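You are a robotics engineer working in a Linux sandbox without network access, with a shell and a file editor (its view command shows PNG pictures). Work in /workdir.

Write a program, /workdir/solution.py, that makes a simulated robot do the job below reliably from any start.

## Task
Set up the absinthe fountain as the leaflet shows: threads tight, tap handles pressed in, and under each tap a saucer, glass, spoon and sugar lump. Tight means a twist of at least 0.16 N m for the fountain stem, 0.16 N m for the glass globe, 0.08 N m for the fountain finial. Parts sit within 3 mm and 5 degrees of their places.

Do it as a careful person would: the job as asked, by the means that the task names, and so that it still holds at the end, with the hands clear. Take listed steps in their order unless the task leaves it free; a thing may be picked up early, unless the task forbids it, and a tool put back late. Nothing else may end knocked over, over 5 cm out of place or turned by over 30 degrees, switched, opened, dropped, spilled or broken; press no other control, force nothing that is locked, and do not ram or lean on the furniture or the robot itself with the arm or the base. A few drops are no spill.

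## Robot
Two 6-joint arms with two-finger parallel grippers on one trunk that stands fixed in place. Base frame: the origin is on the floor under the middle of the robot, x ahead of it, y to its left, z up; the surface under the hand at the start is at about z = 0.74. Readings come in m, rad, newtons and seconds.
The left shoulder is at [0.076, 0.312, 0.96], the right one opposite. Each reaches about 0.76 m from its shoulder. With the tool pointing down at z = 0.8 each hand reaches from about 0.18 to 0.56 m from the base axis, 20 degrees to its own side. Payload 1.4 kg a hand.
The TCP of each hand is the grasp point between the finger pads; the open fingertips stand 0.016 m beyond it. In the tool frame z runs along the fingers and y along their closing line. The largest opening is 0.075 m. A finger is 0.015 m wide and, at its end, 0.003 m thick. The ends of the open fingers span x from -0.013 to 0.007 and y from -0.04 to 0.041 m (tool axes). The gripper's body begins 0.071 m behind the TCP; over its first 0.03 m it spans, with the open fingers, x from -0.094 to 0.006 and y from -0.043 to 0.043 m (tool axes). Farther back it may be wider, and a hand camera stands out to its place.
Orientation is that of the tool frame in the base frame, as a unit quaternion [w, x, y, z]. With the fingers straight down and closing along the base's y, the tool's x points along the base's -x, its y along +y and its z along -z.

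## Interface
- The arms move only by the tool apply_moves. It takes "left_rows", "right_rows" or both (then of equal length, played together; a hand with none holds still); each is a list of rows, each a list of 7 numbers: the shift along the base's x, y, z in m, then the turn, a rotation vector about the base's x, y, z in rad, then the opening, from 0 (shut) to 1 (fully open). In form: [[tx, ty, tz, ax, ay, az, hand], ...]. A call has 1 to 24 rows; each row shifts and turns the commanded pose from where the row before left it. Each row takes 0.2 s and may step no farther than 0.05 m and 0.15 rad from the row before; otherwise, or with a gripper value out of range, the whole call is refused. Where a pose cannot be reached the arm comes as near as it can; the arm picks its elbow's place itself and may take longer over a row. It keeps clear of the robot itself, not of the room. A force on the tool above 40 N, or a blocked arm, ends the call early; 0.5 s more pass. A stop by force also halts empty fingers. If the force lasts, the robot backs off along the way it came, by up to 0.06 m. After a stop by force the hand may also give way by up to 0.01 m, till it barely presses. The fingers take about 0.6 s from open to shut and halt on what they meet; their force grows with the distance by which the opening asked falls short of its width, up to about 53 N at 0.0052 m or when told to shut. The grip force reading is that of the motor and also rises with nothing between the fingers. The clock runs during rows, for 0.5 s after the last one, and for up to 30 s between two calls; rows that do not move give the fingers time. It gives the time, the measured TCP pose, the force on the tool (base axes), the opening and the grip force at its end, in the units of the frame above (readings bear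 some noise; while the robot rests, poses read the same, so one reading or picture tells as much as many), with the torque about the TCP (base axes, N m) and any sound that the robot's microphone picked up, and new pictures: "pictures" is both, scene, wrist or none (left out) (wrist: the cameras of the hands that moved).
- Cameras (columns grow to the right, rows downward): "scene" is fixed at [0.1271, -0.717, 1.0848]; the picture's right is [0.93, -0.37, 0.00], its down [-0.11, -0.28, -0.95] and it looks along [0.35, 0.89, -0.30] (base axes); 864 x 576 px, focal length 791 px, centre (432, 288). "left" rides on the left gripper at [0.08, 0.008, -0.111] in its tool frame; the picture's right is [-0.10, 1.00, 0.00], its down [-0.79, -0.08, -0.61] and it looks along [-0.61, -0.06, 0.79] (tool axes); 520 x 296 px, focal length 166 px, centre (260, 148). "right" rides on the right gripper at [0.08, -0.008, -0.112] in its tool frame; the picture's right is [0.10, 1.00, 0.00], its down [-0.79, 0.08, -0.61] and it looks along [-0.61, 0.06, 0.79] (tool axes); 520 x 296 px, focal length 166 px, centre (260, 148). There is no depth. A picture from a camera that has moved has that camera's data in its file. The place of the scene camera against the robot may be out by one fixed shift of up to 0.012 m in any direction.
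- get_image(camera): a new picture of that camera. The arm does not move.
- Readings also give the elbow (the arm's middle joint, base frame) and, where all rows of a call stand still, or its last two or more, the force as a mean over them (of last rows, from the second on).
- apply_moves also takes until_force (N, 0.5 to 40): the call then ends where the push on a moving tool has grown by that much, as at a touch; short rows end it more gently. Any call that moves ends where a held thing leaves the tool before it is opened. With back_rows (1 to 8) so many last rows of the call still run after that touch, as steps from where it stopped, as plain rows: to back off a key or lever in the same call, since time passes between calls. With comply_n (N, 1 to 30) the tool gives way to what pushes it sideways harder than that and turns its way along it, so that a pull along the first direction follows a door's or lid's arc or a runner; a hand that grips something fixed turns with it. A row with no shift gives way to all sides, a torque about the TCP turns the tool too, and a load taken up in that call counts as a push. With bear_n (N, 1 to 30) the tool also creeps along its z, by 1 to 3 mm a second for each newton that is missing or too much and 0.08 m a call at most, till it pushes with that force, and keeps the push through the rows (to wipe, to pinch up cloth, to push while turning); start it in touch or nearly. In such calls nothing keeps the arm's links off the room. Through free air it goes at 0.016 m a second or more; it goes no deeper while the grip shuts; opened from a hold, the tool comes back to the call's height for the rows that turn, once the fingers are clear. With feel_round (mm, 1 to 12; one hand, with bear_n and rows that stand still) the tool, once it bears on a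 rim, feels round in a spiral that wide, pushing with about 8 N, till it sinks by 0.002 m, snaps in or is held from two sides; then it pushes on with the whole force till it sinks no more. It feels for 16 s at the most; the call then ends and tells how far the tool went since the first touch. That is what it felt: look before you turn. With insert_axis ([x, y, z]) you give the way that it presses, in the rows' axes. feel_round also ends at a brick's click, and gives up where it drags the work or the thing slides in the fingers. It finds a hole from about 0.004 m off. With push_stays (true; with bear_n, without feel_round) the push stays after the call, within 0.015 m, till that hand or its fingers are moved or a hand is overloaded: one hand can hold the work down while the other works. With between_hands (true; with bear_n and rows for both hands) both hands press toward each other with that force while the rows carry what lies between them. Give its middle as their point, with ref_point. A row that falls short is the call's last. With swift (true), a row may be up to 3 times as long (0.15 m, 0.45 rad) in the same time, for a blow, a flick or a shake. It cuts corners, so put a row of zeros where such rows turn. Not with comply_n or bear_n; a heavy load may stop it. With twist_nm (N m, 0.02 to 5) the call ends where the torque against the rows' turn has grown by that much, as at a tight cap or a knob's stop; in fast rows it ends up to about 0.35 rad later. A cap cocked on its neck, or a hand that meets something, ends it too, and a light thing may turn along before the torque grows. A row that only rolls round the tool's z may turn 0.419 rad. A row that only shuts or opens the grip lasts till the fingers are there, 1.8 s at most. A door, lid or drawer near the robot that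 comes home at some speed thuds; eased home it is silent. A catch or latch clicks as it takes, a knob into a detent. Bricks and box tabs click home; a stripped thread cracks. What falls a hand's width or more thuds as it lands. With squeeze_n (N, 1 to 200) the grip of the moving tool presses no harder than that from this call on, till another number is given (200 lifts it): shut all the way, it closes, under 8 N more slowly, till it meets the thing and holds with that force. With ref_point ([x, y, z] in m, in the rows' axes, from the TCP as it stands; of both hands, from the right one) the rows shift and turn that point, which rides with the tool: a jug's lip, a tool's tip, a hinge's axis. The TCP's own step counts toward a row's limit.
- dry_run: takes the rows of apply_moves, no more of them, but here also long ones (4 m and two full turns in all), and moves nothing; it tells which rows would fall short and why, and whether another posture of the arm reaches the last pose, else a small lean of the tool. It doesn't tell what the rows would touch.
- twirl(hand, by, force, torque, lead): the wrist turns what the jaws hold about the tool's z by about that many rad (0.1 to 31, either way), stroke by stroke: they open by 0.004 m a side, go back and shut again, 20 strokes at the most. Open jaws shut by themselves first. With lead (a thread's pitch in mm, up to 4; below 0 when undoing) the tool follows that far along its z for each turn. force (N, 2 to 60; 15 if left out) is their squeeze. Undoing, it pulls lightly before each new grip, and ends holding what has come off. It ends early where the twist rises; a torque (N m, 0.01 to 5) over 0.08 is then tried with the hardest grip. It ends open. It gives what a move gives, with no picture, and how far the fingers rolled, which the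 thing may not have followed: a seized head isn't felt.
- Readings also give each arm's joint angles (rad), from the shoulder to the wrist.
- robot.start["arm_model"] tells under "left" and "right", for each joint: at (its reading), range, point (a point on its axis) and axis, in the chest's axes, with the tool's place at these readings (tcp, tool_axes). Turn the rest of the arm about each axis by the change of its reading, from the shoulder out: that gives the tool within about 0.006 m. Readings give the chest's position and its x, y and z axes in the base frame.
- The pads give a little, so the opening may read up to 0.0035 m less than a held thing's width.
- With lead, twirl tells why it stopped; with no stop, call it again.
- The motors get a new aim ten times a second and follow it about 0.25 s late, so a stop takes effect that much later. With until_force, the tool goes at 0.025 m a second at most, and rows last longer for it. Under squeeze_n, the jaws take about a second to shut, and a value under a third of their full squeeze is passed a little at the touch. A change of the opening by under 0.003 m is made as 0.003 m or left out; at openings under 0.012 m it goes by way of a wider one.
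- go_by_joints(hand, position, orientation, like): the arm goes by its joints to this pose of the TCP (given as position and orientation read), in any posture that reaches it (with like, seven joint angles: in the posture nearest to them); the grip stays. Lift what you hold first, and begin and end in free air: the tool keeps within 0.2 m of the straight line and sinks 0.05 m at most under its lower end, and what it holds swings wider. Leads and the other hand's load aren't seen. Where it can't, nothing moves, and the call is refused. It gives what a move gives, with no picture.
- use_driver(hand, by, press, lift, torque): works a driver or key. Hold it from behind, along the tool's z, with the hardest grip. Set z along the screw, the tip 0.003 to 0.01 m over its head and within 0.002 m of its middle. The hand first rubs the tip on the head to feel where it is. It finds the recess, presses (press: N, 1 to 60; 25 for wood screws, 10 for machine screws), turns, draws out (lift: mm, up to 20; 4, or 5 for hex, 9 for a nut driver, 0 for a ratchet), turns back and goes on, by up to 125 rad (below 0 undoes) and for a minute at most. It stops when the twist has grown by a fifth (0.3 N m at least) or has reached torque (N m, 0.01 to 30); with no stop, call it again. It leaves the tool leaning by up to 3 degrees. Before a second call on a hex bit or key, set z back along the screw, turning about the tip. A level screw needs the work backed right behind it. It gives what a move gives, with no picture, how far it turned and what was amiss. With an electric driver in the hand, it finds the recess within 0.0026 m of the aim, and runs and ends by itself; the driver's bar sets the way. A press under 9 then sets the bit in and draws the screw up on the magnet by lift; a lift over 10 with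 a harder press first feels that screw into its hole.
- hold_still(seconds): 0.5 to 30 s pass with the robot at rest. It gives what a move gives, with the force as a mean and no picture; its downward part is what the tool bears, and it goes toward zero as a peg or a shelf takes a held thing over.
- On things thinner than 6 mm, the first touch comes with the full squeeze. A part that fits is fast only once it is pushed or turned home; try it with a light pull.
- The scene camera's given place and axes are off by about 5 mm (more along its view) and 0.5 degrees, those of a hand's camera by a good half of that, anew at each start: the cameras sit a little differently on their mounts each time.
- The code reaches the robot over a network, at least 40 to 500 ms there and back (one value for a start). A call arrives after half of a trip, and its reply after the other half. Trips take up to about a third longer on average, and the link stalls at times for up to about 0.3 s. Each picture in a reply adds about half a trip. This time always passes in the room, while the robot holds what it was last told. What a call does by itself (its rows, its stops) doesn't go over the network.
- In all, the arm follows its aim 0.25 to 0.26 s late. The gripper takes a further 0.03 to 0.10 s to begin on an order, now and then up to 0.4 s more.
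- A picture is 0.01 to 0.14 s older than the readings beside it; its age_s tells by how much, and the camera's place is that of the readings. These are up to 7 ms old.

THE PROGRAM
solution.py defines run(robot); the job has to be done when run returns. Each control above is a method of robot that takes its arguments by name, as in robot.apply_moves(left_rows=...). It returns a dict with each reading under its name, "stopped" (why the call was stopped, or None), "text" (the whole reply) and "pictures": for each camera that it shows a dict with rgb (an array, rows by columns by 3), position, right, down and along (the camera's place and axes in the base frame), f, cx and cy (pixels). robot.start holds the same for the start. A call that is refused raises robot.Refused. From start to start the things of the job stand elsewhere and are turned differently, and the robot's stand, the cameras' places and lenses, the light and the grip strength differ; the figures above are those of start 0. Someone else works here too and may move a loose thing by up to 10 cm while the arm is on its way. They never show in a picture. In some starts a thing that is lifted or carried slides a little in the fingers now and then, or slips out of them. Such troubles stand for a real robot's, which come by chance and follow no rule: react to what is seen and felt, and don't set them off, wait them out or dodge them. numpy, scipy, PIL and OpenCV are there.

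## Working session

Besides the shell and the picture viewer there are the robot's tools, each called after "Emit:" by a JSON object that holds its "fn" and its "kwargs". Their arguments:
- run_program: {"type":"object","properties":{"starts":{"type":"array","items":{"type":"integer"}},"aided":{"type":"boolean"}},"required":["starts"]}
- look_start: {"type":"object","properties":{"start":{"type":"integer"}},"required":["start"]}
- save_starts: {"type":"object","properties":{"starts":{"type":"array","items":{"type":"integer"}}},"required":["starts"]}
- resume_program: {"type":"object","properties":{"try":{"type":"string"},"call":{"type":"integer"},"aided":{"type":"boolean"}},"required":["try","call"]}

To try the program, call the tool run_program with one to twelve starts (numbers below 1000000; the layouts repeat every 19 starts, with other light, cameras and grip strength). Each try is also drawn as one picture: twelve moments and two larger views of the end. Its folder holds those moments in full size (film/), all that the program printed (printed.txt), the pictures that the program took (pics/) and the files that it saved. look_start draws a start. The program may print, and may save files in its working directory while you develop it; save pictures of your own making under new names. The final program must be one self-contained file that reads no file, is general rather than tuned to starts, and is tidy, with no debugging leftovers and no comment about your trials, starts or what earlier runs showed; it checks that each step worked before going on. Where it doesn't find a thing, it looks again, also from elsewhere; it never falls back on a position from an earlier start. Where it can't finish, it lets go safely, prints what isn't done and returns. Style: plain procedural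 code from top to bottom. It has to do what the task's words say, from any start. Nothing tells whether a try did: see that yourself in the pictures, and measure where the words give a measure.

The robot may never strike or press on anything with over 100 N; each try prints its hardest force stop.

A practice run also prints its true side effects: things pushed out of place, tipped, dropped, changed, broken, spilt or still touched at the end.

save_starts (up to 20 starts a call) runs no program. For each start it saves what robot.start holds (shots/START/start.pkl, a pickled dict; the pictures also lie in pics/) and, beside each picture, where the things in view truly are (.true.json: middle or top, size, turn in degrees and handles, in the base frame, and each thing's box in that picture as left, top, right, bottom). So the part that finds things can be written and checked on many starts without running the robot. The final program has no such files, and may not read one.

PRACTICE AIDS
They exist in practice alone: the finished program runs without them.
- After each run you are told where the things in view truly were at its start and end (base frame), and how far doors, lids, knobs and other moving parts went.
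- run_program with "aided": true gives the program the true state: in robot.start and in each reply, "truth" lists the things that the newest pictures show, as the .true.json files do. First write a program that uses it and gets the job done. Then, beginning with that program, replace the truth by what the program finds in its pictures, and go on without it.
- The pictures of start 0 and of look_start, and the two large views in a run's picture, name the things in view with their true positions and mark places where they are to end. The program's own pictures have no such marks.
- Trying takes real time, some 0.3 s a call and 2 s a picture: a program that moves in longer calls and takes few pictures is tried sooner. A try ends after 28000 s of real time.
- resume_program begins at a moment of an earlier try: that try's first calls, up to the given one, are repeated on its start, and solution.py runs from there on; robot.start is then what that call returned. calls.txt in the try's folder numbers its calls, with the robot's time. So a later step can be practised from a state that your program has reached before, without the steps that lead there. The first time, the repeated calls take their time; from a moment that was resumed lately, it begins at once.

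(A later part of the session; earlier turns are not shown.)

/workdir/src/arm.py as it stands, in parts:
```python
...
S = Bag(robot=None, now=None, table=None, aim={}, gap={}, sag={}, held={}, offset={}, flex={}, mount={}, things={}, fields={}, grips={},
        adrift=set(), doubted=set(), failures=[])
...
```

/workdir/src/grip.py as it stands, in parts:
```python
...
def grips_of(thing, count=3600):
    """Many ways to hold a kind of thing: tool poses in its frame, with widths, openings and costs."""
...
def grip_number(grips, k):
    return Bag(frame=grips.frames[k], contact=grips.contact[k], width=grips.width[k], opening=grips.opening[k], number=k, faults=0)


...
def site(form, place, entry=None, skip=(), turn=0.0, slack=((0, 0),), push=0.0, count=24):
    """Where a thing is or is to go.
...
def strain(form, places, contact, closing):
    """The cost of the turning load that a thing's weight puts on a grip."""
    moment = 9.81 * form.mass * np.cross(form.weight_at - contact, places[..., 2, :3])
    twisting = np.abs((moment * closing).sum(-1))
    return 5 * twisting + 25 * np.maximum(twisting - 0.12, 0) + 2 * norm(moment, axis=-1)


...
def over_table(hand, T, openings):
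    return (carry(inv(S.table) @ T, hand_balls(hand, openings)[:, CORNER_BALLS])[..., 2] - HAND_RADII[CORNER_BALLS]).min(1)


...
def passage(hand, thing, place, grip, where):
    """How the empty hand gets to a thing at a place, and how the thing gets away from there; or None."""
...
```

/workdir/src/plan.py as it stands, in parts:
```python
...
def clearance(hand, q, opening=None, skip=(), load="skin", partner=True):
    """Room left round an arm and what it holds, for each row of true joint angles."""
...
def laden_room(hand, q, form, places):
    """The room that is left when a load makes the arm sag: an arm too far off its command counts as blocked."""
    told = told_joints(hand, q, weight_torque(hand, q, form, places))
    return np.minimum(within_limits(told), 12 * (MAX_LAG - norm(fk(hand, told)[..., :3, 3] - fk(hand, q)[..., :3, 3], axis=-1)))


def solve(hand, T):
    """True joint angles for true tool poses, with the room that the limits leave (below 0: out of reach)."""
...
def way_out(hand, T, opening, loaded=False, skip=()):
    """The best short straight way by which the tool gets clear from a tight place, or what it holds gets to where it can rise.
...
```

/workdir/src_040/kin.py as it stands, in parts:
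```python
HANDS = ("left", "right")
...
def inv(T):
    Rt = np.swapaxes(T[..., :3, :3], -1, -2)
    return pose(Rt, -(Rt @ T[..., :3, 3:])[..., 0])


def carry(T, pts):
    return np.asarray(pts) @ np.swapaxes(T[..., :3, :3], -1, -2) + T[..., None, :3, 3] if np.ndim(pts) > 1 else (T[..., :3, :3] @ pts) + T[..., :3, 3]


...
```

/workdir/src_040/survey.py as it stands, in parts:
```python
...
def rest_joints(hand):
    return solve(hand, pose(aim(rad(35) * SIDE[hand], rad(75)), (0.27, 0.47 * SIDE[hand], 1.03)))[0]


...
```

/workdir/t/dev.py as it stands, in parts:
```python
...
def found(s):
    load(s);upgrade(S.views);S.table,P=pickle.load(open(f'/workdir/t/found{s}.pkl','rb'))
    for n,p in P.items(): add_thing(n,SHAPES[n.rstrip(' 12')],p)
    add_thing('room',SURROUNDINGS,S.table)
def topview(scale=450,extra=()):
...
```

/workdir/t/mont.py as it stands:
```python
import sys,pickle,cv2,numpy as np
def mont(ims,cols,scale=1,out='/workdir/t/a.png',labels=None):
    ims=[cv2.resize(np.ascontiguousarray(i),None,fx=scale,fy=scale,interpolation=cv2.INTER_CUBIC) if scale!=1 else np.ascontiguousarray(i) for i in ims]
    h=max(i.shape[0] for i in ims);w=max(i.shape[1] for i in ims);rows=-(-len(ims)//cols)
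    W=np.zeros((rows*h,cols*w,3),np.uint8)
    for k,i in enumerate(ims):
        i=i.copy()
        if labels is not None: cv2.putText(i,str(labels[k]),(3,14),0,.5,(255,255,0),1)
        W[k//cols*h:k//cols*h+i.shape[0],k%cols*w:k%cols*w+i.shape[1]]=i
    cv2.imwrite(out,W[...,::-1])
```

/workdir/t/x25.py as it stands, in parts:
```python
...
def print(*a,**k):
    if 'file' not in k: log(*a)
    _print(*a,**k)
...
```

```bash
cd /workdir; cat > t/g12.py <<'E'
exec(open('/workdir/t/dev.py').read())
found(9);t=S.things['stem'];print(carry(t.pose,np.array([[0,0,0],[0,0,.24]])),carry(inv(S.table)@t.pose,np.array([[0,0,0],[0,0,.24]])))
here=site(t.shape,t.pose,count=36);h='left';g=grips_of(t);T=here.places[:,None]@g.frames;q,reach=solve(h,T);ok=reach>0
p,k=np.nonzero(ok);ot=over_table(h,T[p,k],g.opening[k]);o=np.argsort(-ot)[:400]
for name in (None,'glass 1','glass 2','saucer 1','saucer 2'):
    if name: S.things[name].absent=True
    c=clearance(h,q[p[o],k[o]],g.opening[k[o]],('stem',),load=None,partner=False);print(name,np.sort(c)[::-1][:5]*1000,np.sort(c)[::-1][[20,100]]*1000)
for i in o[np.argsort(-c)[:6]]: print('%.1f'%(ot[i]*1000),g.contact[k[i]]*1000,'pitch %.0f'%np.degrees(np.arcsin(-T[p[i],k[i]][2,2])),q[p[i],k[i]],reach[p[i],k[i]])
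found(9);cv2.imwrite('t/a.png',topview(700)[...,::-1])
E
python3 t/g12.py
```

```text
[[0.549 0.869 0.754]
 [0.675 0.665 0.748]] [[0.052 0.634 0.018]
 [0.179 0.431 0.015]]
None [2.609 2.158 1.909 1.679 1.664] [  0.372 -11.169]
glass 1 [2.609 2.158 1.909 1.679 1.664] [  0.372 -11.169]
glass 2 [3.832 3.332 3.283 3.228 3.078] [ 1.903 -0.014]
saucer 1 [3.832 3.332 3.283 3.228 3.183] [2.161 0.658]
saucer 2 [3.832 3.332 3.283 3.228 3.183] [2.161 0.658]
3.8 [  0.      0.    163.721] pitch 41 [-0.727  1.544  0.458  0.29   1.465  1.437] 0.09796558887349782
3.3 [  0.      0.    163.634] pitch 39 [-0.695  1.477  0.578  0.281  1.119 -1.696] 0.21838878230274428
3.3 [  0.      0.    167.269] pitch 40 [-0.665  1.427  0.696  0.148  1.71   1.477] 0.3356992515672236
3.2 [  0.      0.    156.953] pitch 41 [-0.633  1.435  0.68   0.182  1.412 -1.643] 0.3201339422112647
3.2 [ 0.     0.    35.955] pitch 30 [-0.738  1.543  0.646 -0.096  1.651 -1.688] 0.2861982804215115
3.1 [  0.      0.    159.779] pitch 41 [-0.647  1.435  0.676  0.193  1.341 -1.654] 0.3159773277622212
```

View /workdir/t/a.png

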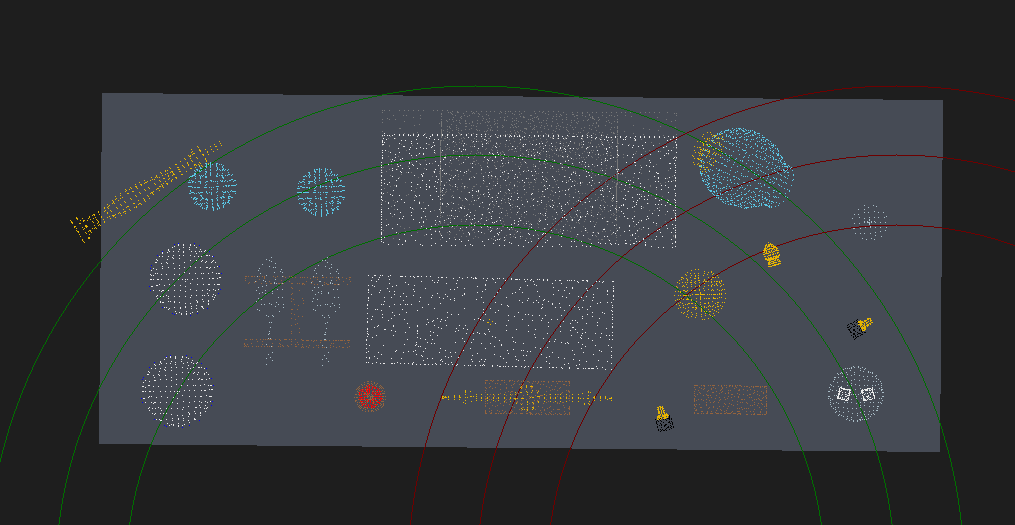

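```bash
cd /workdir; cat > t/g12.py <<'E'
exec(open('/workdir/t/dev.py').read())
found(9);t=S.things['stem'];J={h:rest_joints(h) for h in HANDS};joints=lambda h:J[h]
for name in sys.argv[1].split(','): S.things[name].absent=True
here=site(t.shape,t.pose,count=36);h='left';g=grips_of(t);T=here.places[:,None]@g.frames;q,reach=solve(h,T);ok=reach>0
p,k=np.nonzero(ok);ot=over_table(h,T[p,k],g.opening[k]);o=np.nonzero(ot>-.03)[0];p,k,ot=p[o],k[o],ot[o]
c=clearance(h,q[p,k],g.opening[k],('stem',),load=None,partner=False);o=c>0;p,k,ot,c=p[o],k[o],ot[o],c[o]
lr=laden_room(h,q[p,k],t.shape,here.places[p]);st=strain(t.shape,here.places[p],g.contact[k],g.frames[k,:3,1])
print(len(p),(ot>0).sum(),(lr>0).sum(),((ot>0)&(lr>0)).sum())
for z0,z1 in((30,50),(75,102),(102,152),(152,190),(200,210)):
    s=np.nonzero((g.contact[k,2]*1000>z0)&(g.contact[k,2]*1000<z1))[0]
    for i in s[np.argsort(-c[s]-.01*np.minimum(lr[s],0))[:3]]: 
        gr=grip_number(g,k[i]);w=passage(h,t,here.places[p[i]],gr,here);e=way_out(h,T[p[i],k[i]],gr.opening)
        print(len(s),'z%.0f ot %.1f c %.1f lag %.0f strain %.1f cost %.1f pitch %.0f'%(g.contact[k[i],2]*1000,ot[i]*1000,c[i]*1000,75-lr[i]/12*1000,st[i],g.cost[k[i]],np.degrees(np.arcsin(-T[p[i],k[i]][2,2]))),q[p[i],k[i]].round(1),'empty',bool(e),'pass',bool(w))
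E
python3 t/g12.py "glass 2,saucer 1"
```

```text
145 145 2 2
53 z36 ot 3.2 c 3.2 lag 79 strain 1.7 cost 3.4 pitch 30 [-0.7  1.5  0.6 -0.1  1.7 -1.7] empty True pass False
53 z40 ot 2.6 c 2.6 lag 78 strain 1.4 cost 3.5 pitch 31 [-0.9  1.5  0.6  0.1  1.1 -1.8] empty True pass False
53 z34 ot 1.8 c 2.2 lag 76 strain 1.9 cost 3.3 pitch 30 [-0.9  1.6  0.4  0.1  1.  -1.8] empty True pass False
19 z145 ot 2.9 c 2.9 lag 80 strain 1.8 cost 3.6 pitch 41 [-0.7  1.4  0.6  0.2  1.3 -1.7] empty True pass False
19 z142 ot 2.7 c 2.7 lag 80 strain 1.5 cost 3.5 pitch 41 [-0.7  1.5  0.5  0.3  1.5  1.4] empty True pass False
19 z131 ot 1.9 c 1.9 lag 78 strain 0.8 cost 3.5 pitch 41 [-0.6  1.5  0.6  0.2  1.6 -1.6] empty True pass False
73 z164 ot 3.8 c 3.8 lag 79 strain 3.6 cost 3.1 pitch 41 [-0.7  1.5  0.5  0.3  1.5  1.4] empty True pass False
73 z164 ot 3.3 c 3.3 lag 78 strain 3.6 cost 4.1 pitch 39 [-0.7  1.5  0.6  0.3  1.1 -1.7] empty True pass False
73 z157 ot 3.2 c 3.2 lag 80 strain 3.0 cost 3.0 pitch 41 [-0.6  1.4  0.7  0.2  1.4 -1.6] empty True pass False
```

```bash
cd /workdir; cat src/ORDER; wc -l src/*; cat t/mk.py
```

```text
head kin solid parts arm calib sight plan find grip survey seats look handle job
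     1 src/ORDER
   201 src/arm.py
   120 src/calib.py
   262 src/find.py
   285 src/grip.py
   450 src/handle.py
    14 src/head.py
   229 src/job.py
   102 src/kin.py
   189 src/look.py
    94 src/parts.py
   234 src/plan.py
    37 src/seats.py
   218 src/sight.py
   162 src/solid.py
    46 src/survey.py
  2644 total
import sys
parts=["import os\nos.environ['OPENBLAS_NUM_THREADS']='1'\n"]+[open(f'/workdir/src/{m}.py').read().strip('\n') for m in open('/workdir/src/ORDER').read().split()]
parts+=[open('/workdir/t/'+f).read() for f in sys.argv[1:]]
open('/workdir/solution.py','w').write('\n\n\n'.join(parts)+'\n')
```

```bash
cd /workdir; cat src/head.py src/kin.py src/solid.py src/parts.py
```

```text
"""Sets up the absinthe fountain with two arms, guided by the hand cameras."""
from itertools import product
from types import SimpleNamespace as Bag

import cv2
import numpy as np
from scipy import linalg, ndimage, sparse
from scipy.spatial import ConvexHull
from scipy.spatial.transform import Rotation

cv2.setNumThreads(1)
rad = np.radians
norm = np.linalg.norm
rng = np.random.default_rng(0)
HANDS = ("left", "right")
SIDE = {"left": 1.0, "right": -1.0}
JOINTS = [0, 1, 3, 4, 5, 6]
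Q_LOW = np.array([-2.583, -1.535, 0.035, -1.535, 0.035, -2.059])
Q_HIGH = np.array([3.019, 2.059, 3.054, 1.535, 3.106, 2.059])
SHOULDER_Z = 0.96
UPPER, FORE_X, FORE_Z, WRIST, PALM, CRANK = 0.264, 0.245, 0.06, 0.074, 0.1663, 0.044
EX, EY, EZ = np.eye(3)


def unit(v):
    v = np.asarray(v, float)
    return v / np.maximum(np.linalg.norm(v, axis=-1, keepdims=True), 1e-12)


def rot(v):
    return Rotation.from_rotvec(v).as_matrix()


def rotvec(R):
    return Rotation.from_matrix(R).as_rotvec()


def pose(R=np.eye(3), p=(0, 0, 0)):
    R, p = np.asarray(R, float), np.asarray(p, float)
    T = np.zeros(np.broadcast_shapes(R.shape[:-2], p.shape[:-1]) + (4, 4))
    T[..., :3, :3], T[..., :3, 3], T[..., 3, 3] = R, p, 1
    return T


def inv(T):
    Rt = np.swapaxes(T[..., :3, :3], -1, -2)
    return pose(Rt, -(Rt @ T[..., :3, 3:])[..., 0])


def carry(T, pts):
    return np.asarray(pts) @ np.swapaxes(T[..., :3, :3], -1, -2) + T[..., None, :3, 3] if np.ndim(pts) > 1 else (T[..., :3, :3] @ pts) + T[..., :3, 3]


def turn_about(point, turn):
    R = rot(turn)
    return pose(R, point - R @ point)


def axis_turn(k, a):
    c, s = np.cos(a), np.sin(a)
    R = np.zeros(np.shape(a) + (3, 3))
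    i, j = (k + 1) % 3, (k + 2) % 3
    R[..., k, k], R[..., i, i], R[..., j, j], R[..., i, j], R[..., j, i] = 1, c, c, -s, s
    return R


def links(hand, q):
    """Frames of the turret, upper arm, forearm, wrist, wrist yaw and tool for joint angles q."""
    q, s = np.asarray(q, float), SIDE[hand]
    A = pose(axis_turn(2, -s * q[..., 0]), (0.06, 0.3 * s, SHOULDER_Z))
    B = A @ pose(axis_turn(1, q[..., 1]), (0.02, 0, 0))
    C = B @ pose(axis_turn(1, q[..., 2] - np.pi / 2), (0, 0, UPPER))
    D = C @ pose(axis_turn(1, q[..., 3]), (FORE_X, 0, FORE_Z))
    E = D @ pose(axis_turn(2, s * (q[..., 4] - np.pi / 2)), (WRIST, 0, 0))
    F = E @ pose(axis_turn(0, -s * q[..., 5])) @ pose([[0, 0, 1], [0, 1, 0], [-1, 0, 0]], (PALM, 0, -CRANK))
    return A, B, C, D, E, F


def fk(hand, q):
    return links(hand, q)[5]


def ik(hand, T):
    """Joint angles for tool poses, and by how much (rad) they stay inside the limits."""
    s = SIDE[hand]
    x, z = T[..., :3, 0], T[..., :3, 2]
    w = T[..., :3, 3] - PALM * z - CRANK * x - (0.06, 0.3 * s, SHOULDER_Z)
    yaw = np.arctan2(w[..., 1], w[..., 0])
    c, n = np.cos(yaw), np.sin(yaw)
    zr, zl = c * z[..., 0] + n * z[..., 1], c * z[..., 1] - n * z[..., 0]
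    swing, pitch = np.arcsin(np.clip(zl, -1, 1)), np.arctan2(-z[..., 2], zr)
    pitch = np.where(pitch < -2.0, pitch + 2 * np.pi, pitch)
    r = np.hypot(w[..., 0], w[..., 1]) - 0.02 - WRIST * np.cos(pitch)
    h = w[..., 2] + WRIST * np.sin(pitch)
    fore = np.hypot(FORE_X, FORE_Z)
    bend = (r * r + h * h - UPPER ** 2 - fore ** 2) / (2 * UPPER * fore)
    elbow = np.arccos(np.clip(bend, -1, 1))
    q2 = np.arctan2(r, h) - np.arctan2(fore * np.sin(elbow), UPPER + fore * np.cos(elbow))
    q3 = elbow + np.arctan2(FORE_Z, FORE_X)
    E = axis_turn(2, yaw) @ axis_turn(1, pitch) @ axis_turn(2, swing)
    local = (np.swapaxes(E, -1, -2) @ x[..., None])[..., 0]
    roll = np.arctan2(local[..., 1], -local[..., 2])
    q = np.stack([-s * yaw, q2, q3, pitch - q2 - q3 + np.pi / 2, np.pi / 2 + s * swing, -s * roll], -1)
    room = np.minimum(q - Q_LOW, Q_HIGH - q).min(-1)
    return q, np.minimum(room, np.where(bend < 1, elbow, (1 - bend) * 10))


def tool_frame(z, y):
    z = unit(z)
    x = unit(np.cross(y, z))
    return np.stack([x, np.cross(z, x), np.broadcast_to(z, x.shape)], -1)


def aim(azimuth, pitch, roll=0.0):
    """Tool orientation pointing along an azimuth, pitched below the level; roll 0 has the camera underneath."""
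    return axis_turn(2, azimuth) @ axis_turn(1, np.asarray(pitch) + np.pi / 2) @ axis_turn(2, roll)
STRIDES = np.linspace(0, 1, 20)[1:] ** 1.5


def at(x=0, y=0, z=0, turn=(0, 0, 0)):
    """A pose from mm and a rotation vector in degrees."""
    return pose(rot(rad(turn)), np.array([x, y, z]) / 1000)


def lathe(profile, material, place=np.eye(4), solid=True, inside_from=99):
    """A solid of revolution from its outline, given as (radius, height) in mm, counterclockwise.

    Its links are pairs of surface points with their normals; a contour crosses those that turn away from the eye.
    The stretches of the outline from inside_from on show no contour.
    """
    outline = np.array(profile, float) / 1000
    ends = np.roll(outline, -1, 0)
    low, top, cell = np.array([0, outline[:, 1].min() - 0.006]), outline.max(0), 0.0004
    grid = np.stack(np.meshgrid(*[np.arange(a, b + 0.006, cell) for a, b in zip(low, top)], indexing="ij"), -1)
    distance, inside = np.full(grid.shape[:2], np.inf), np.zeros(grid.shape[:2], bool)
    spacing = np.clip(top[0] / 9, 0.0012, 0.0035)
    normals = unit(ends - outline)[:, ::-1] * (1, -1)
    rings = []
    for k, (a, b) in enumerate(zip(outline, ends)):
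        if a[1] != b[1]:
            inside ^= ((a[1] > grid[..., 1]) != (b[1] > grid[..., 1])) & (
                grid[..., 0] < a[0] + (grid[..., 1] - a[1]) * (b[0] - a[0]) / (b[1] - a[1]))
        if a[0] + b[0] > 0:
            along = np.clip((grid - a) @ (b - a) / ((b - a) @ (b - a)), 0, 1)
            distance = np.minimum(distance, norm(grid - a - along[..., None] * (b - a), axis=-1))
            first, last = [unit(normals[k] + n * (n @ normals[k] > 0.8)) for n in (normals[k - 1], normals[(k + 1) % len(normals)])]
            if k < inside_from:
                rings.append(np.linspace(np.r_[a, first], np.r_[b, last], int(norm(b - a) / spacing) + 2))
    rings = np.concatenate(rings + [rings[0][:1]] * int(outline[:, 0].min() > 0 and inside_from > len(outline)))
    turn = np.linspace(0, 2 * np.pi, int(2 * np.pi * top[0] / spacing) + 7)
    c, s = np.cos(turn)[:, None], np.sin(turn)[:, None]
    r, z, nr, nz = rings.T
    mesh = np.stack([r * c, r * s, z + 0 * c, nr * c, nr * s, nz + 0 * c], -1)
    links = np.concatenate([np.concatenate([mesh[1:, :-1], mesh[1:, 1:]], -1).reshape(-1, 12),
                            np.concatenate([mesh[:-1], mesh[1:]], -1).reshape(-1, 12)])
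    links = links[(norm(links[:, :6] - links[:, 6:], axis=1) > 1e-6) & (norm(links[:, :2], axis=1) > 1e-4)]
    return Bag(planes=None, place=place, material=material, solid=solid, links=links, skin=mesh[1:].reshape(-1, 6),
               table=np.float32(np.where(inside, -distance, distance)), low=low, cell=cell,
               box=np.array([[-top[0], -top[0], outline[:, 1].min()], [top[0], top[0], top[1]]]))


def hull(corners, material, place=np.eye(4), solid=True):
    """A convex solid from its corners in mm."""
    corners = np.array(corners, float) / 1000
    body = ConvexHull(corners)
    spacing = np.clip(np.ptp(corners, axis=0).max() / 60, 0.0015, 0.02)
    links, skin = [], []
    for k, (face, neighbours) in enumerate(zip(body.simplices, body.neighbors)):
        normal = body.equations[k, :3]
        for corner, neighbour in enumerate(neighbours):
            a, b = corners[np.delete(face, corner)]
            if neighbour > k and normal @ body.equations[neighbour, :3] < 0.9999:
                count = int(norm(b - a) / spacing) + 1
                links += [np.r_[p, normal, p, body.equations[neighbour, :3]] for p in a + np.outer(np.arange(count) + 0.5, b - a) / count]
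        count = int(norm(np.cross(*(corners[face[1:]] - corners[face[0]]))) / (3 * spacing) ** 2) + 1
        skin.append(np.c_[rng.dirichlet(np.ones(3), count) @ corners[face], np.tile(normal, (count, 1))])
    links = np.array(links)
    return Bag(planes=np.unique(body.equations.round(6), axis=0), place=place, material=material, solid=solid, links=links,
               skin=np.concatenate(skin + [np.c_[links[:, :3], unit(links[:, 3:6] + links[:, 9:])]]),
               box=np.array([corners.min(0), corners.max(0)]))


def slab(outline, bottom, top, material, place=np.eye(4)):
    return hull([(x, y, z) for x, y in outline for z in (bottom, top)], material, place)


def block(low, high, material, place=np.eye(4)):
    return slab([(x, y) for x in (low[0], high[0]) for y in (low[1], high[1])], low[2], high[2], material, place)


def rod(radius, bottom, top, material, place=np.eye(4), solid=True):
    return lathe([(0, bottom), (radius, bottom), (radius, top), (0, top)], material, place, solid)


def piece_distance(piece, p):
    if piece.planes is not None:
        outside = np.sqrt(np.maximum(np.maximum(piece.box[0] - p, p - piece.box[1]), 0) ** 2 @ np.ones(3))
        inside = (piece.planes[:, :3] @ p.T + piece.planes[:, 3:]).max(0)
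        return np.where(outside > 0, np.maximum(outside, inside), inside)
    r, z = np.sqrt(p[:, 0] ** 2 + p[:, 1] ** 2) / piece.cell, (p[:, 2] - piece.low[1]) / piece.cell
    i, j = np.minimum(r, len(piece.table) - 1), np.clip(z, 0, piece.table.shape[1] - 1)
    near, beyond = piece.table[(i + 0.5).astype(int), (j + 0.5).astype(int)], np.sqrt((r - i) ** 2 + (z - j) ** 2) * piece.cell
    return np.where(beyond > 0, np.sqrt(beyond * (beyond + 0.012) + near ** 2), near)


def pieces_distance(pieces, points):
    return np.min([piece_distance(p, (points - p.place[:3, 3]) @ p.place[:3, :3]) for p in pieces if p.solid] + [np.ones(len(points))], 0)


def thinned(points, spacing):
    """Indices that keep one of the points in each cell of a grid."""
    cells = np.floor(points / spacing).astype(np.int64)
    return np.unique(cells @ 10007 ** np.arange(points.shape[1]), return_index=True)[1]


def shape(*pieces, **traits):
    """Joins pieces; what lies buried in another piece is left out of the links and the skin."""
    links, skins, materials, paints = [], [], [], []
    for piece in pieces:
        R, rest = piece.place[:3, :3], [p for p in pieces if p is not piece]
        alike = [p for p in rest if p.material == piece.material]
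        own = (piece.links.reshape(-1, 3) @ R.T).reshape(-1, 4, 3) + np.outer((1, 0, 1, 0), piece.place[:3, 3])
        lean = 0.0005 * (own[:, 1] - own[:, 3])
        kept = (pieces_distance(rest, own[:, 0]) > -0.0004) & (
            np.minimum(pieces_distance(alike, own[:, 0] + lean), pieces_distance(alike, own[:, 0] - lean)) > -0.0002)
        links.append(own[kept])
        materials += [piece.material] * kept.sum()
        skin = np.c_[carry(piece.place, piece.skin[:, :3]), piece.skin[:, 3:] @ R.T]
        skins.append(skin[(pieces_distance(rest, skin[:, :3] + 0.001 * skin[:, 3:]) > 0) & piece.solid])
        paints += [piece.material] * len(skins[-1])
    links, skin = np.concatenate(links), np.concatenate(skins)
    box = np.array([f(np.r_[links[:, 0], skin[:, :3]], 0) for f in (np.min, np.max)])
    size = norm(box[1] - box[0]) / 2
    few = thinned(skin[:, :3], np.clip(size / 9, 0.003, 0.008))
    crease = (norm(links[:, 0] - links[:, 2], axis=1) < 1e-6) & ((links[:, 1] * links[:, 3]).sum(1) < 0.85)
    tangents = np.concatenate([links[:, 1::2], -(links[:, ::2] * links[:, 1::2]).sum(2, keepdims=True)], 2)
    return Bag(pieces=pieces, links=np.float32(links), tangents=np.float32(tangents.transpose(1, 2, 0)).copy(), crease=crease, materials=np.array(materials), skin=skin[few, :3],
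               sparse=skin[thinned(skin[:, :3], np.clip(size / 4, 0.005, 0.02)), :3], normals=skin[few, 3:], paints=np.array(paints)[few], centre=box.mean(0), size=size,
               corners=np.stack(np.meshgrid(*box.T), -1).reshape(-1, 3), **traits)


def opaque(form, place, slack=0.0004):
    """The pieces of a shape that can hide something, each with its place and by how much it counts as thinner."""
    return [(piece, place @ piece.place, slack) for piece in form.pieces if piece.solid and piece.material != GLASS]


def blocked(screens, points, eye):
    """Which of the points some opaque pieces hide from the eye."""
    result = np.zeros(len(points), bool)
    for piece, frame, slack in screens:
        p, way = ((points - frame[:3, 3]) @ frame[:3, :3]).T, ((eye - points) @ frame[:3, :3]).T + 1e-12
        if piece.planes is None:
            a, b = (piece.box[0, :, None] + slack - p) / way, (piece.box[1, :, None] - slack - p) / way
            enter, leave = np.minimum(a, b).max(0, initial=0), np.maximum(a, b).min(0, initial=1)
        else:
            slope = piece.planes[:, :3] @ way
            cuts = -(piece.planes[:, :3] @ p + piece.planes[:, 3:] + slack) / slope
            enter, leave = np.where(slope < 0, cuts, 0).max(0, initial=0), np.where(slope >= 0, cuts, 1).min(0, initial=1)
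        hit = np.nonzero((enter < leave) & ~result)[0]
        if piece.planes is None and len(hit):
            steps = enter[hit, None] + (leave - enter)[hit, None] * STRIDES
            inner = piece_distance(piece, (p[:, hit, None] + steps * way[:, hit, None]).reshape(3, -1).T)
            hit = hit[inner.reshape(steps.shape).min(1) < -slack]
        result[hit] = True
    return result


def contour(form, place, eye):
    """Points on the edges that an eye sees of a shape: their outward normals, materials, and which are on an outline."""
    local = (eye - place[:3, 3]) @ place[:3, :3]
    a, b = np.float32([*local, 1]) @ form.tangents
    outline = (a > 0) != (b > 0)
    found = np.nonzero(outline | form.crease & (a > 0) & (form.materials != GLASS))[0]
    (p, n, q, m), a, b, outline = form.links[found].transpose(1, 0, 2), a[found], b[found], outline[found]
    share = np.where(outline, a / np.where(outline, a - b, 1), 0)[:, None]
    points = p + share * (q - p)
    normals = np.where(outline[:, None], n + share * (m - n), np.cross(np.cross(n, m), local - points))
    return carry(place, points), unit(normals) @ place[:3, :3].T, form.materials[found], outline
GOLD, STEEL, GLASS, WHITE, WOOD, RED, BLUE, BLACK, GREY = range(9)
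ALONG_X = (0, 90, 0)
FINGER_CORNERS = [(x, y, z) for z, back, thick in ((16, -9, 3), (-40, -60, 19), (-52, -94, 24), (-68, -94, 24))
                  for x in (6, back) for y in (0, thick)]
FINGERS = {side: shape(hull(np.multiply(FINGER_CORNERS, (1, side, 1)), GREY)) for side in (1, -1)}
HAND_BODY = shape(block((-94, -45, -100), (4, 45, -66), GREY), rod(32, -170, -100, GREY, at(-44)))


def hand_parts(opening):
    return [(form, at(y=500 * side * opening)) for side, form in FINGERS.items()] + [(HAND_BODY, np.eye(4))]


def tap(side):
    turn = at(turn=(0, 0, 90 - 90 * side))
    return [rod(4.9, 15, 79, GOLD, turn @ at(z=9.2, turn=ALONG_X)),
            lathe([(0, 0), (7.4, 0), (9.3, 3), (9.3, 22.4), (5.8, 22.4), (4.8, 21.4), (4.8, 8), (0, 8)], GOLD, turn @ at(86)),
            rod(3, 93, 111, GOLD, turn @ at(z=9.5, turn=ALONG_X)),
            rod(3, -1, 11, GOLD, turn @ at(111, 0, 9.2, (0, 135, 0))),
            rod(3, -11.8, 3, GOLD, turn @ at(118))]


def edgeless(piece):
    piece.links = piece.links[:0]
    return piece


def part(*pieces, folds=0, mass=0.0, balance=None, rests=((0, 0, 0),), falls=()):
    """A kind of thing, upright as it is assembled.

    Folds counts its like turns about the upright (0: round), and balance is the height of its centre of weight in mm.
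    Rests are the ways it lies on the table, each a tilt and a spin in degrees and the height of its support in mm.
    Falls are the tilts at which it may lie only after it has been dropped.
    """
    form = shape(*pieces, folds=folds, mass=mass, rests=[], usual=len(rests))
    form.weight_at = form.skin.mean(0) if balance is None else balance / 1000 * EZ
    for tilt, spin, height in [*rests, *[(tilt, 90, 0) for tilt in falls]]:
        turned = at(turn=(0, tilt, 0)) @ at(turn=(0, 0, spin))
        low = carry(turned, form.links[:, 0])[:, 2].min()
        form.rests.append(pose(p=np.r_[-carry(turned, form.centre)[:2], height / 1000 - low]) @ turned)
    return form


SHAPES = {
    "leaflet": part(block((0, -210, 0), (2, 210, 304), WHITE, at(z=1, turn=(0, 30, 0))),
                    edgeless(block((2, -210, 0), (192, 210, 1), GREY)),
                    edgeless(hull([(x, y, z) for x, z in ((4, 0), (124, 208), (192, 0)) for y in (-126, 126)], GREY)), folds=1),
    "plinth": part(block((-175, -62.5, 0), (175, 62.5, 20), WHITE),
                   lathe([(0, 20), (3.7, 20), (3.7, 30.5), (2.9, 31.5), (2.9, 33), (0, 33)], GOLD),
                   *[lathe([(36.2, 15), (37.2, 15), (37.2, 20), (36.2, 20)], STEEL, at(x), solid=False) for x in (-118, 118)],
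                   folds=2),
    "stem": part(lathe([(4.4, 0), (22.9, 0), (22.9, 5), (15.7, 10), (10.9, 18), (8.9, 30), (9.2, 50), (13.4, 70), (15.5, 90),
                        (13.3, 110), (9.9, 135), (8.5, 160), (8.3, 190), (14.4, 200), (14.4, 210), (4.2, 210), (4.2, 237), (3, 240),
                        (0, 240), (0, 14), (4.4, 14)], GOLD), mass=0.46, balance=96, rests=((0, 0, 0), (92.4, 0, 0))),
    "bar": part(lathe([(5.2, 0), (15.5, 0), (17.8, 3.5), (17.8, 15), (16.3, 18.4), (5.2, 18.4)], GOLD), *tap(1), *tap(-1),
                folds=2, mass=0.19, rests=((0, 0, 19.7),), falls=(43, 90, 180)),
    "bar stand": part(block((-60, -23.5, 0), (60, 23.5, 15.3), WOOD), rod(15.8, 15.3, 31.5, WOOD), folds=2),
    "washer": part(lathe([(5.4, 0), (15.9, 0), (15.9, 3), (5.4, 3)], RED), mass=0.003, rests=((0, 0, 16), (0, 0, 0))),
    "washer stand": part(lathe([(0, 0), (21.8, 0), (21.8, 6), (8.7, 6), (8.7, 16), (4, 16), (4, 23), (0, 23)], WOOD)),
    "globe": part(lathe([(5, 0), (25, 0), (25, 4), (21, 7), (29, 16), (0, 16), (0, 12), (5, 12)], GOLD),
                  lathe([(30, 16), (43.5, 30), (53.5, 52), (55.5, 72), (50.5, 98), (40, 116), (31.5, 129), (33, 140), (30, 140),
                         (28, 128), (37.5, 114.5), (47.3, 97), (51.7, 72), (49.3, 53), (39.5, 32), (28, 20)], GLASS, inside_from=8),
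                  mass=0.43, balance=52, rests=((0, 0, 0), (66, 0, 0)), falls=(58, 75, 84, 93, 101, 112, 180)),
    "handle": part(lathe([(0, 0), (3.7, 0), (4.5, 1), (4.5, 13.7), (7.9, 13.7), (7.9, 17), (0, 17)], GOLD),
                   block((-10.8, -2.7, 17), (10.8, 2.7, 35), BLACK), folds=2, mass=0.015, rests=((105, 90, 0), (0, 0, 4.3))),
    "holder": part(block((-51.5, -20, 0), (51.5, 20, 18), WOOD), folds=2),
    "guard": part(lathe([(0, 0), (25, 0), (25, 3), (2.9, 4.5), (2.9, 101), (6.7, 101), (6.7, 112.6), (0, 112.6)], STEEL), mass=0.06,
                  falls=(99.5,)),
    "lid": part(lathe([(0, 0), (27.8, 0), (27.8, 7.6), (36.2, 7.6), (36.2, 15.6), (28, 21.5), (14, 26.6), (2.2, 28), (2.2, 36.6),
                       (0, 36.6)], GOLD), mass=0.14, falls=(150,)),
    "finial": part(lathe([(2.4, 0), (9.1, 0), (9.1, 3.2), (6.6, 7), (10.8, 12.2), (10.8, 22.5), (4.7, 30), (0, 33), (0, 10),
                          (2.4, 10)], GOLD), mass=0.04, rests=((90, 0, 0), (0, 0, 0))),
    "saucer": part(lathe([(0, 0), (34.5, 0), (35.5, 5), (50, 15.6), (48.6, 17.8), (33.5, 7.5), (32.5, 4.3), (0, 4.3)], WHITE),
                   lathe([(50, 15.6), (52.3, 15.6), (52.3, 18.2), (48.6, 18.2)], BLUE), mass=0.12, falls=(180,)),
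    "glass": part(lathe([(0, 0), (31, 0), (31, 2.5), (10, 7), (7.5, 12), (7.5, 27), (11, 35), (19.5, 43), (22, 55), (19.7, 65), (28, 81),
                         (34.5, 126), (32.5, 126), (25, 80), (15, 60), (0, 42)], GLASS, inside_from=12), mass=0.21, balance=58,
                  falls=(88.2, 180)),
    "spoon": part(slab([(47.5, 0), (19.7, 21), (-27.4, 21), (-42.7, 4.6), (-42.7, -4.6), (-27.4, -21), (19.7, -21)], 0, 2, STEEL),
                  slab([(-40, 4.6), (-108, 6.6), (-111.3, 3), (-111.3, -3), (-108, -6.6), (-40, -4.6)], 0, 2, STEEL),
                  folds=1, mass=0.025, rests=((0, 0, 12), (0, 0, 0))),
    "rack": part(block((40, -75, 0), (50, 75, 12), WOOD), block((-50, -75, 0), (-40, 75, 12), WOOD),
                 block((-42, -8, 0), (42, 8, 4), WOOD), folds=2),
    "sugar": part(block((-7.8, -7.8, 0), (7.8, 7.8, 16), WHITE), folds=4, mass=0.004, rests=((0, 0, 4), (0, 0, 0))),
    "dish": part(lathe([(0, 0), (34.4, 0), (39, 7.5), (37, 8.2), (32.6, 4), (0, 4)], STEEL)),
}
SHAPES["crowned lid"] = part(*SHAPES["lid"].pieces, Bag(**{**vars(SHAPES["finial"].pieces[0]), "place": at(z=28)}), mass=0.18,
                             falls=(126,))
BALL = part(lathe([(56 * np.sin(a), 56 - 56 * np.cos(a)) for a in np.linspace(0, np.pi, 13)], GLASS), rests=((0, 0, 0), (0, 0, 13)))
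KEEP_OFF = shape(block((-130, -130, -200), (130, 130, 0), GREY))
TABLE_HALF = np.array([0.25, 0.6])
TABLE = shape(block((-250, -600, -30), (250, 600, 0), GREY))
SURROUNDINGS = shape(block((-250, -1300, -300), (250, 600, 0), GREY), block((252, -1500, -300), (600, 1500, 900), GREY),
                     block((-250, -1300, 0), (250, -680, 200), GREY),
                     *[block((x, start, low), (260, end, high), GREY) for start, end in ((-1500, -520), (-40, 1500))
                       for x, low, high in ((198, 94, 126), (222, 126, 900))])
```

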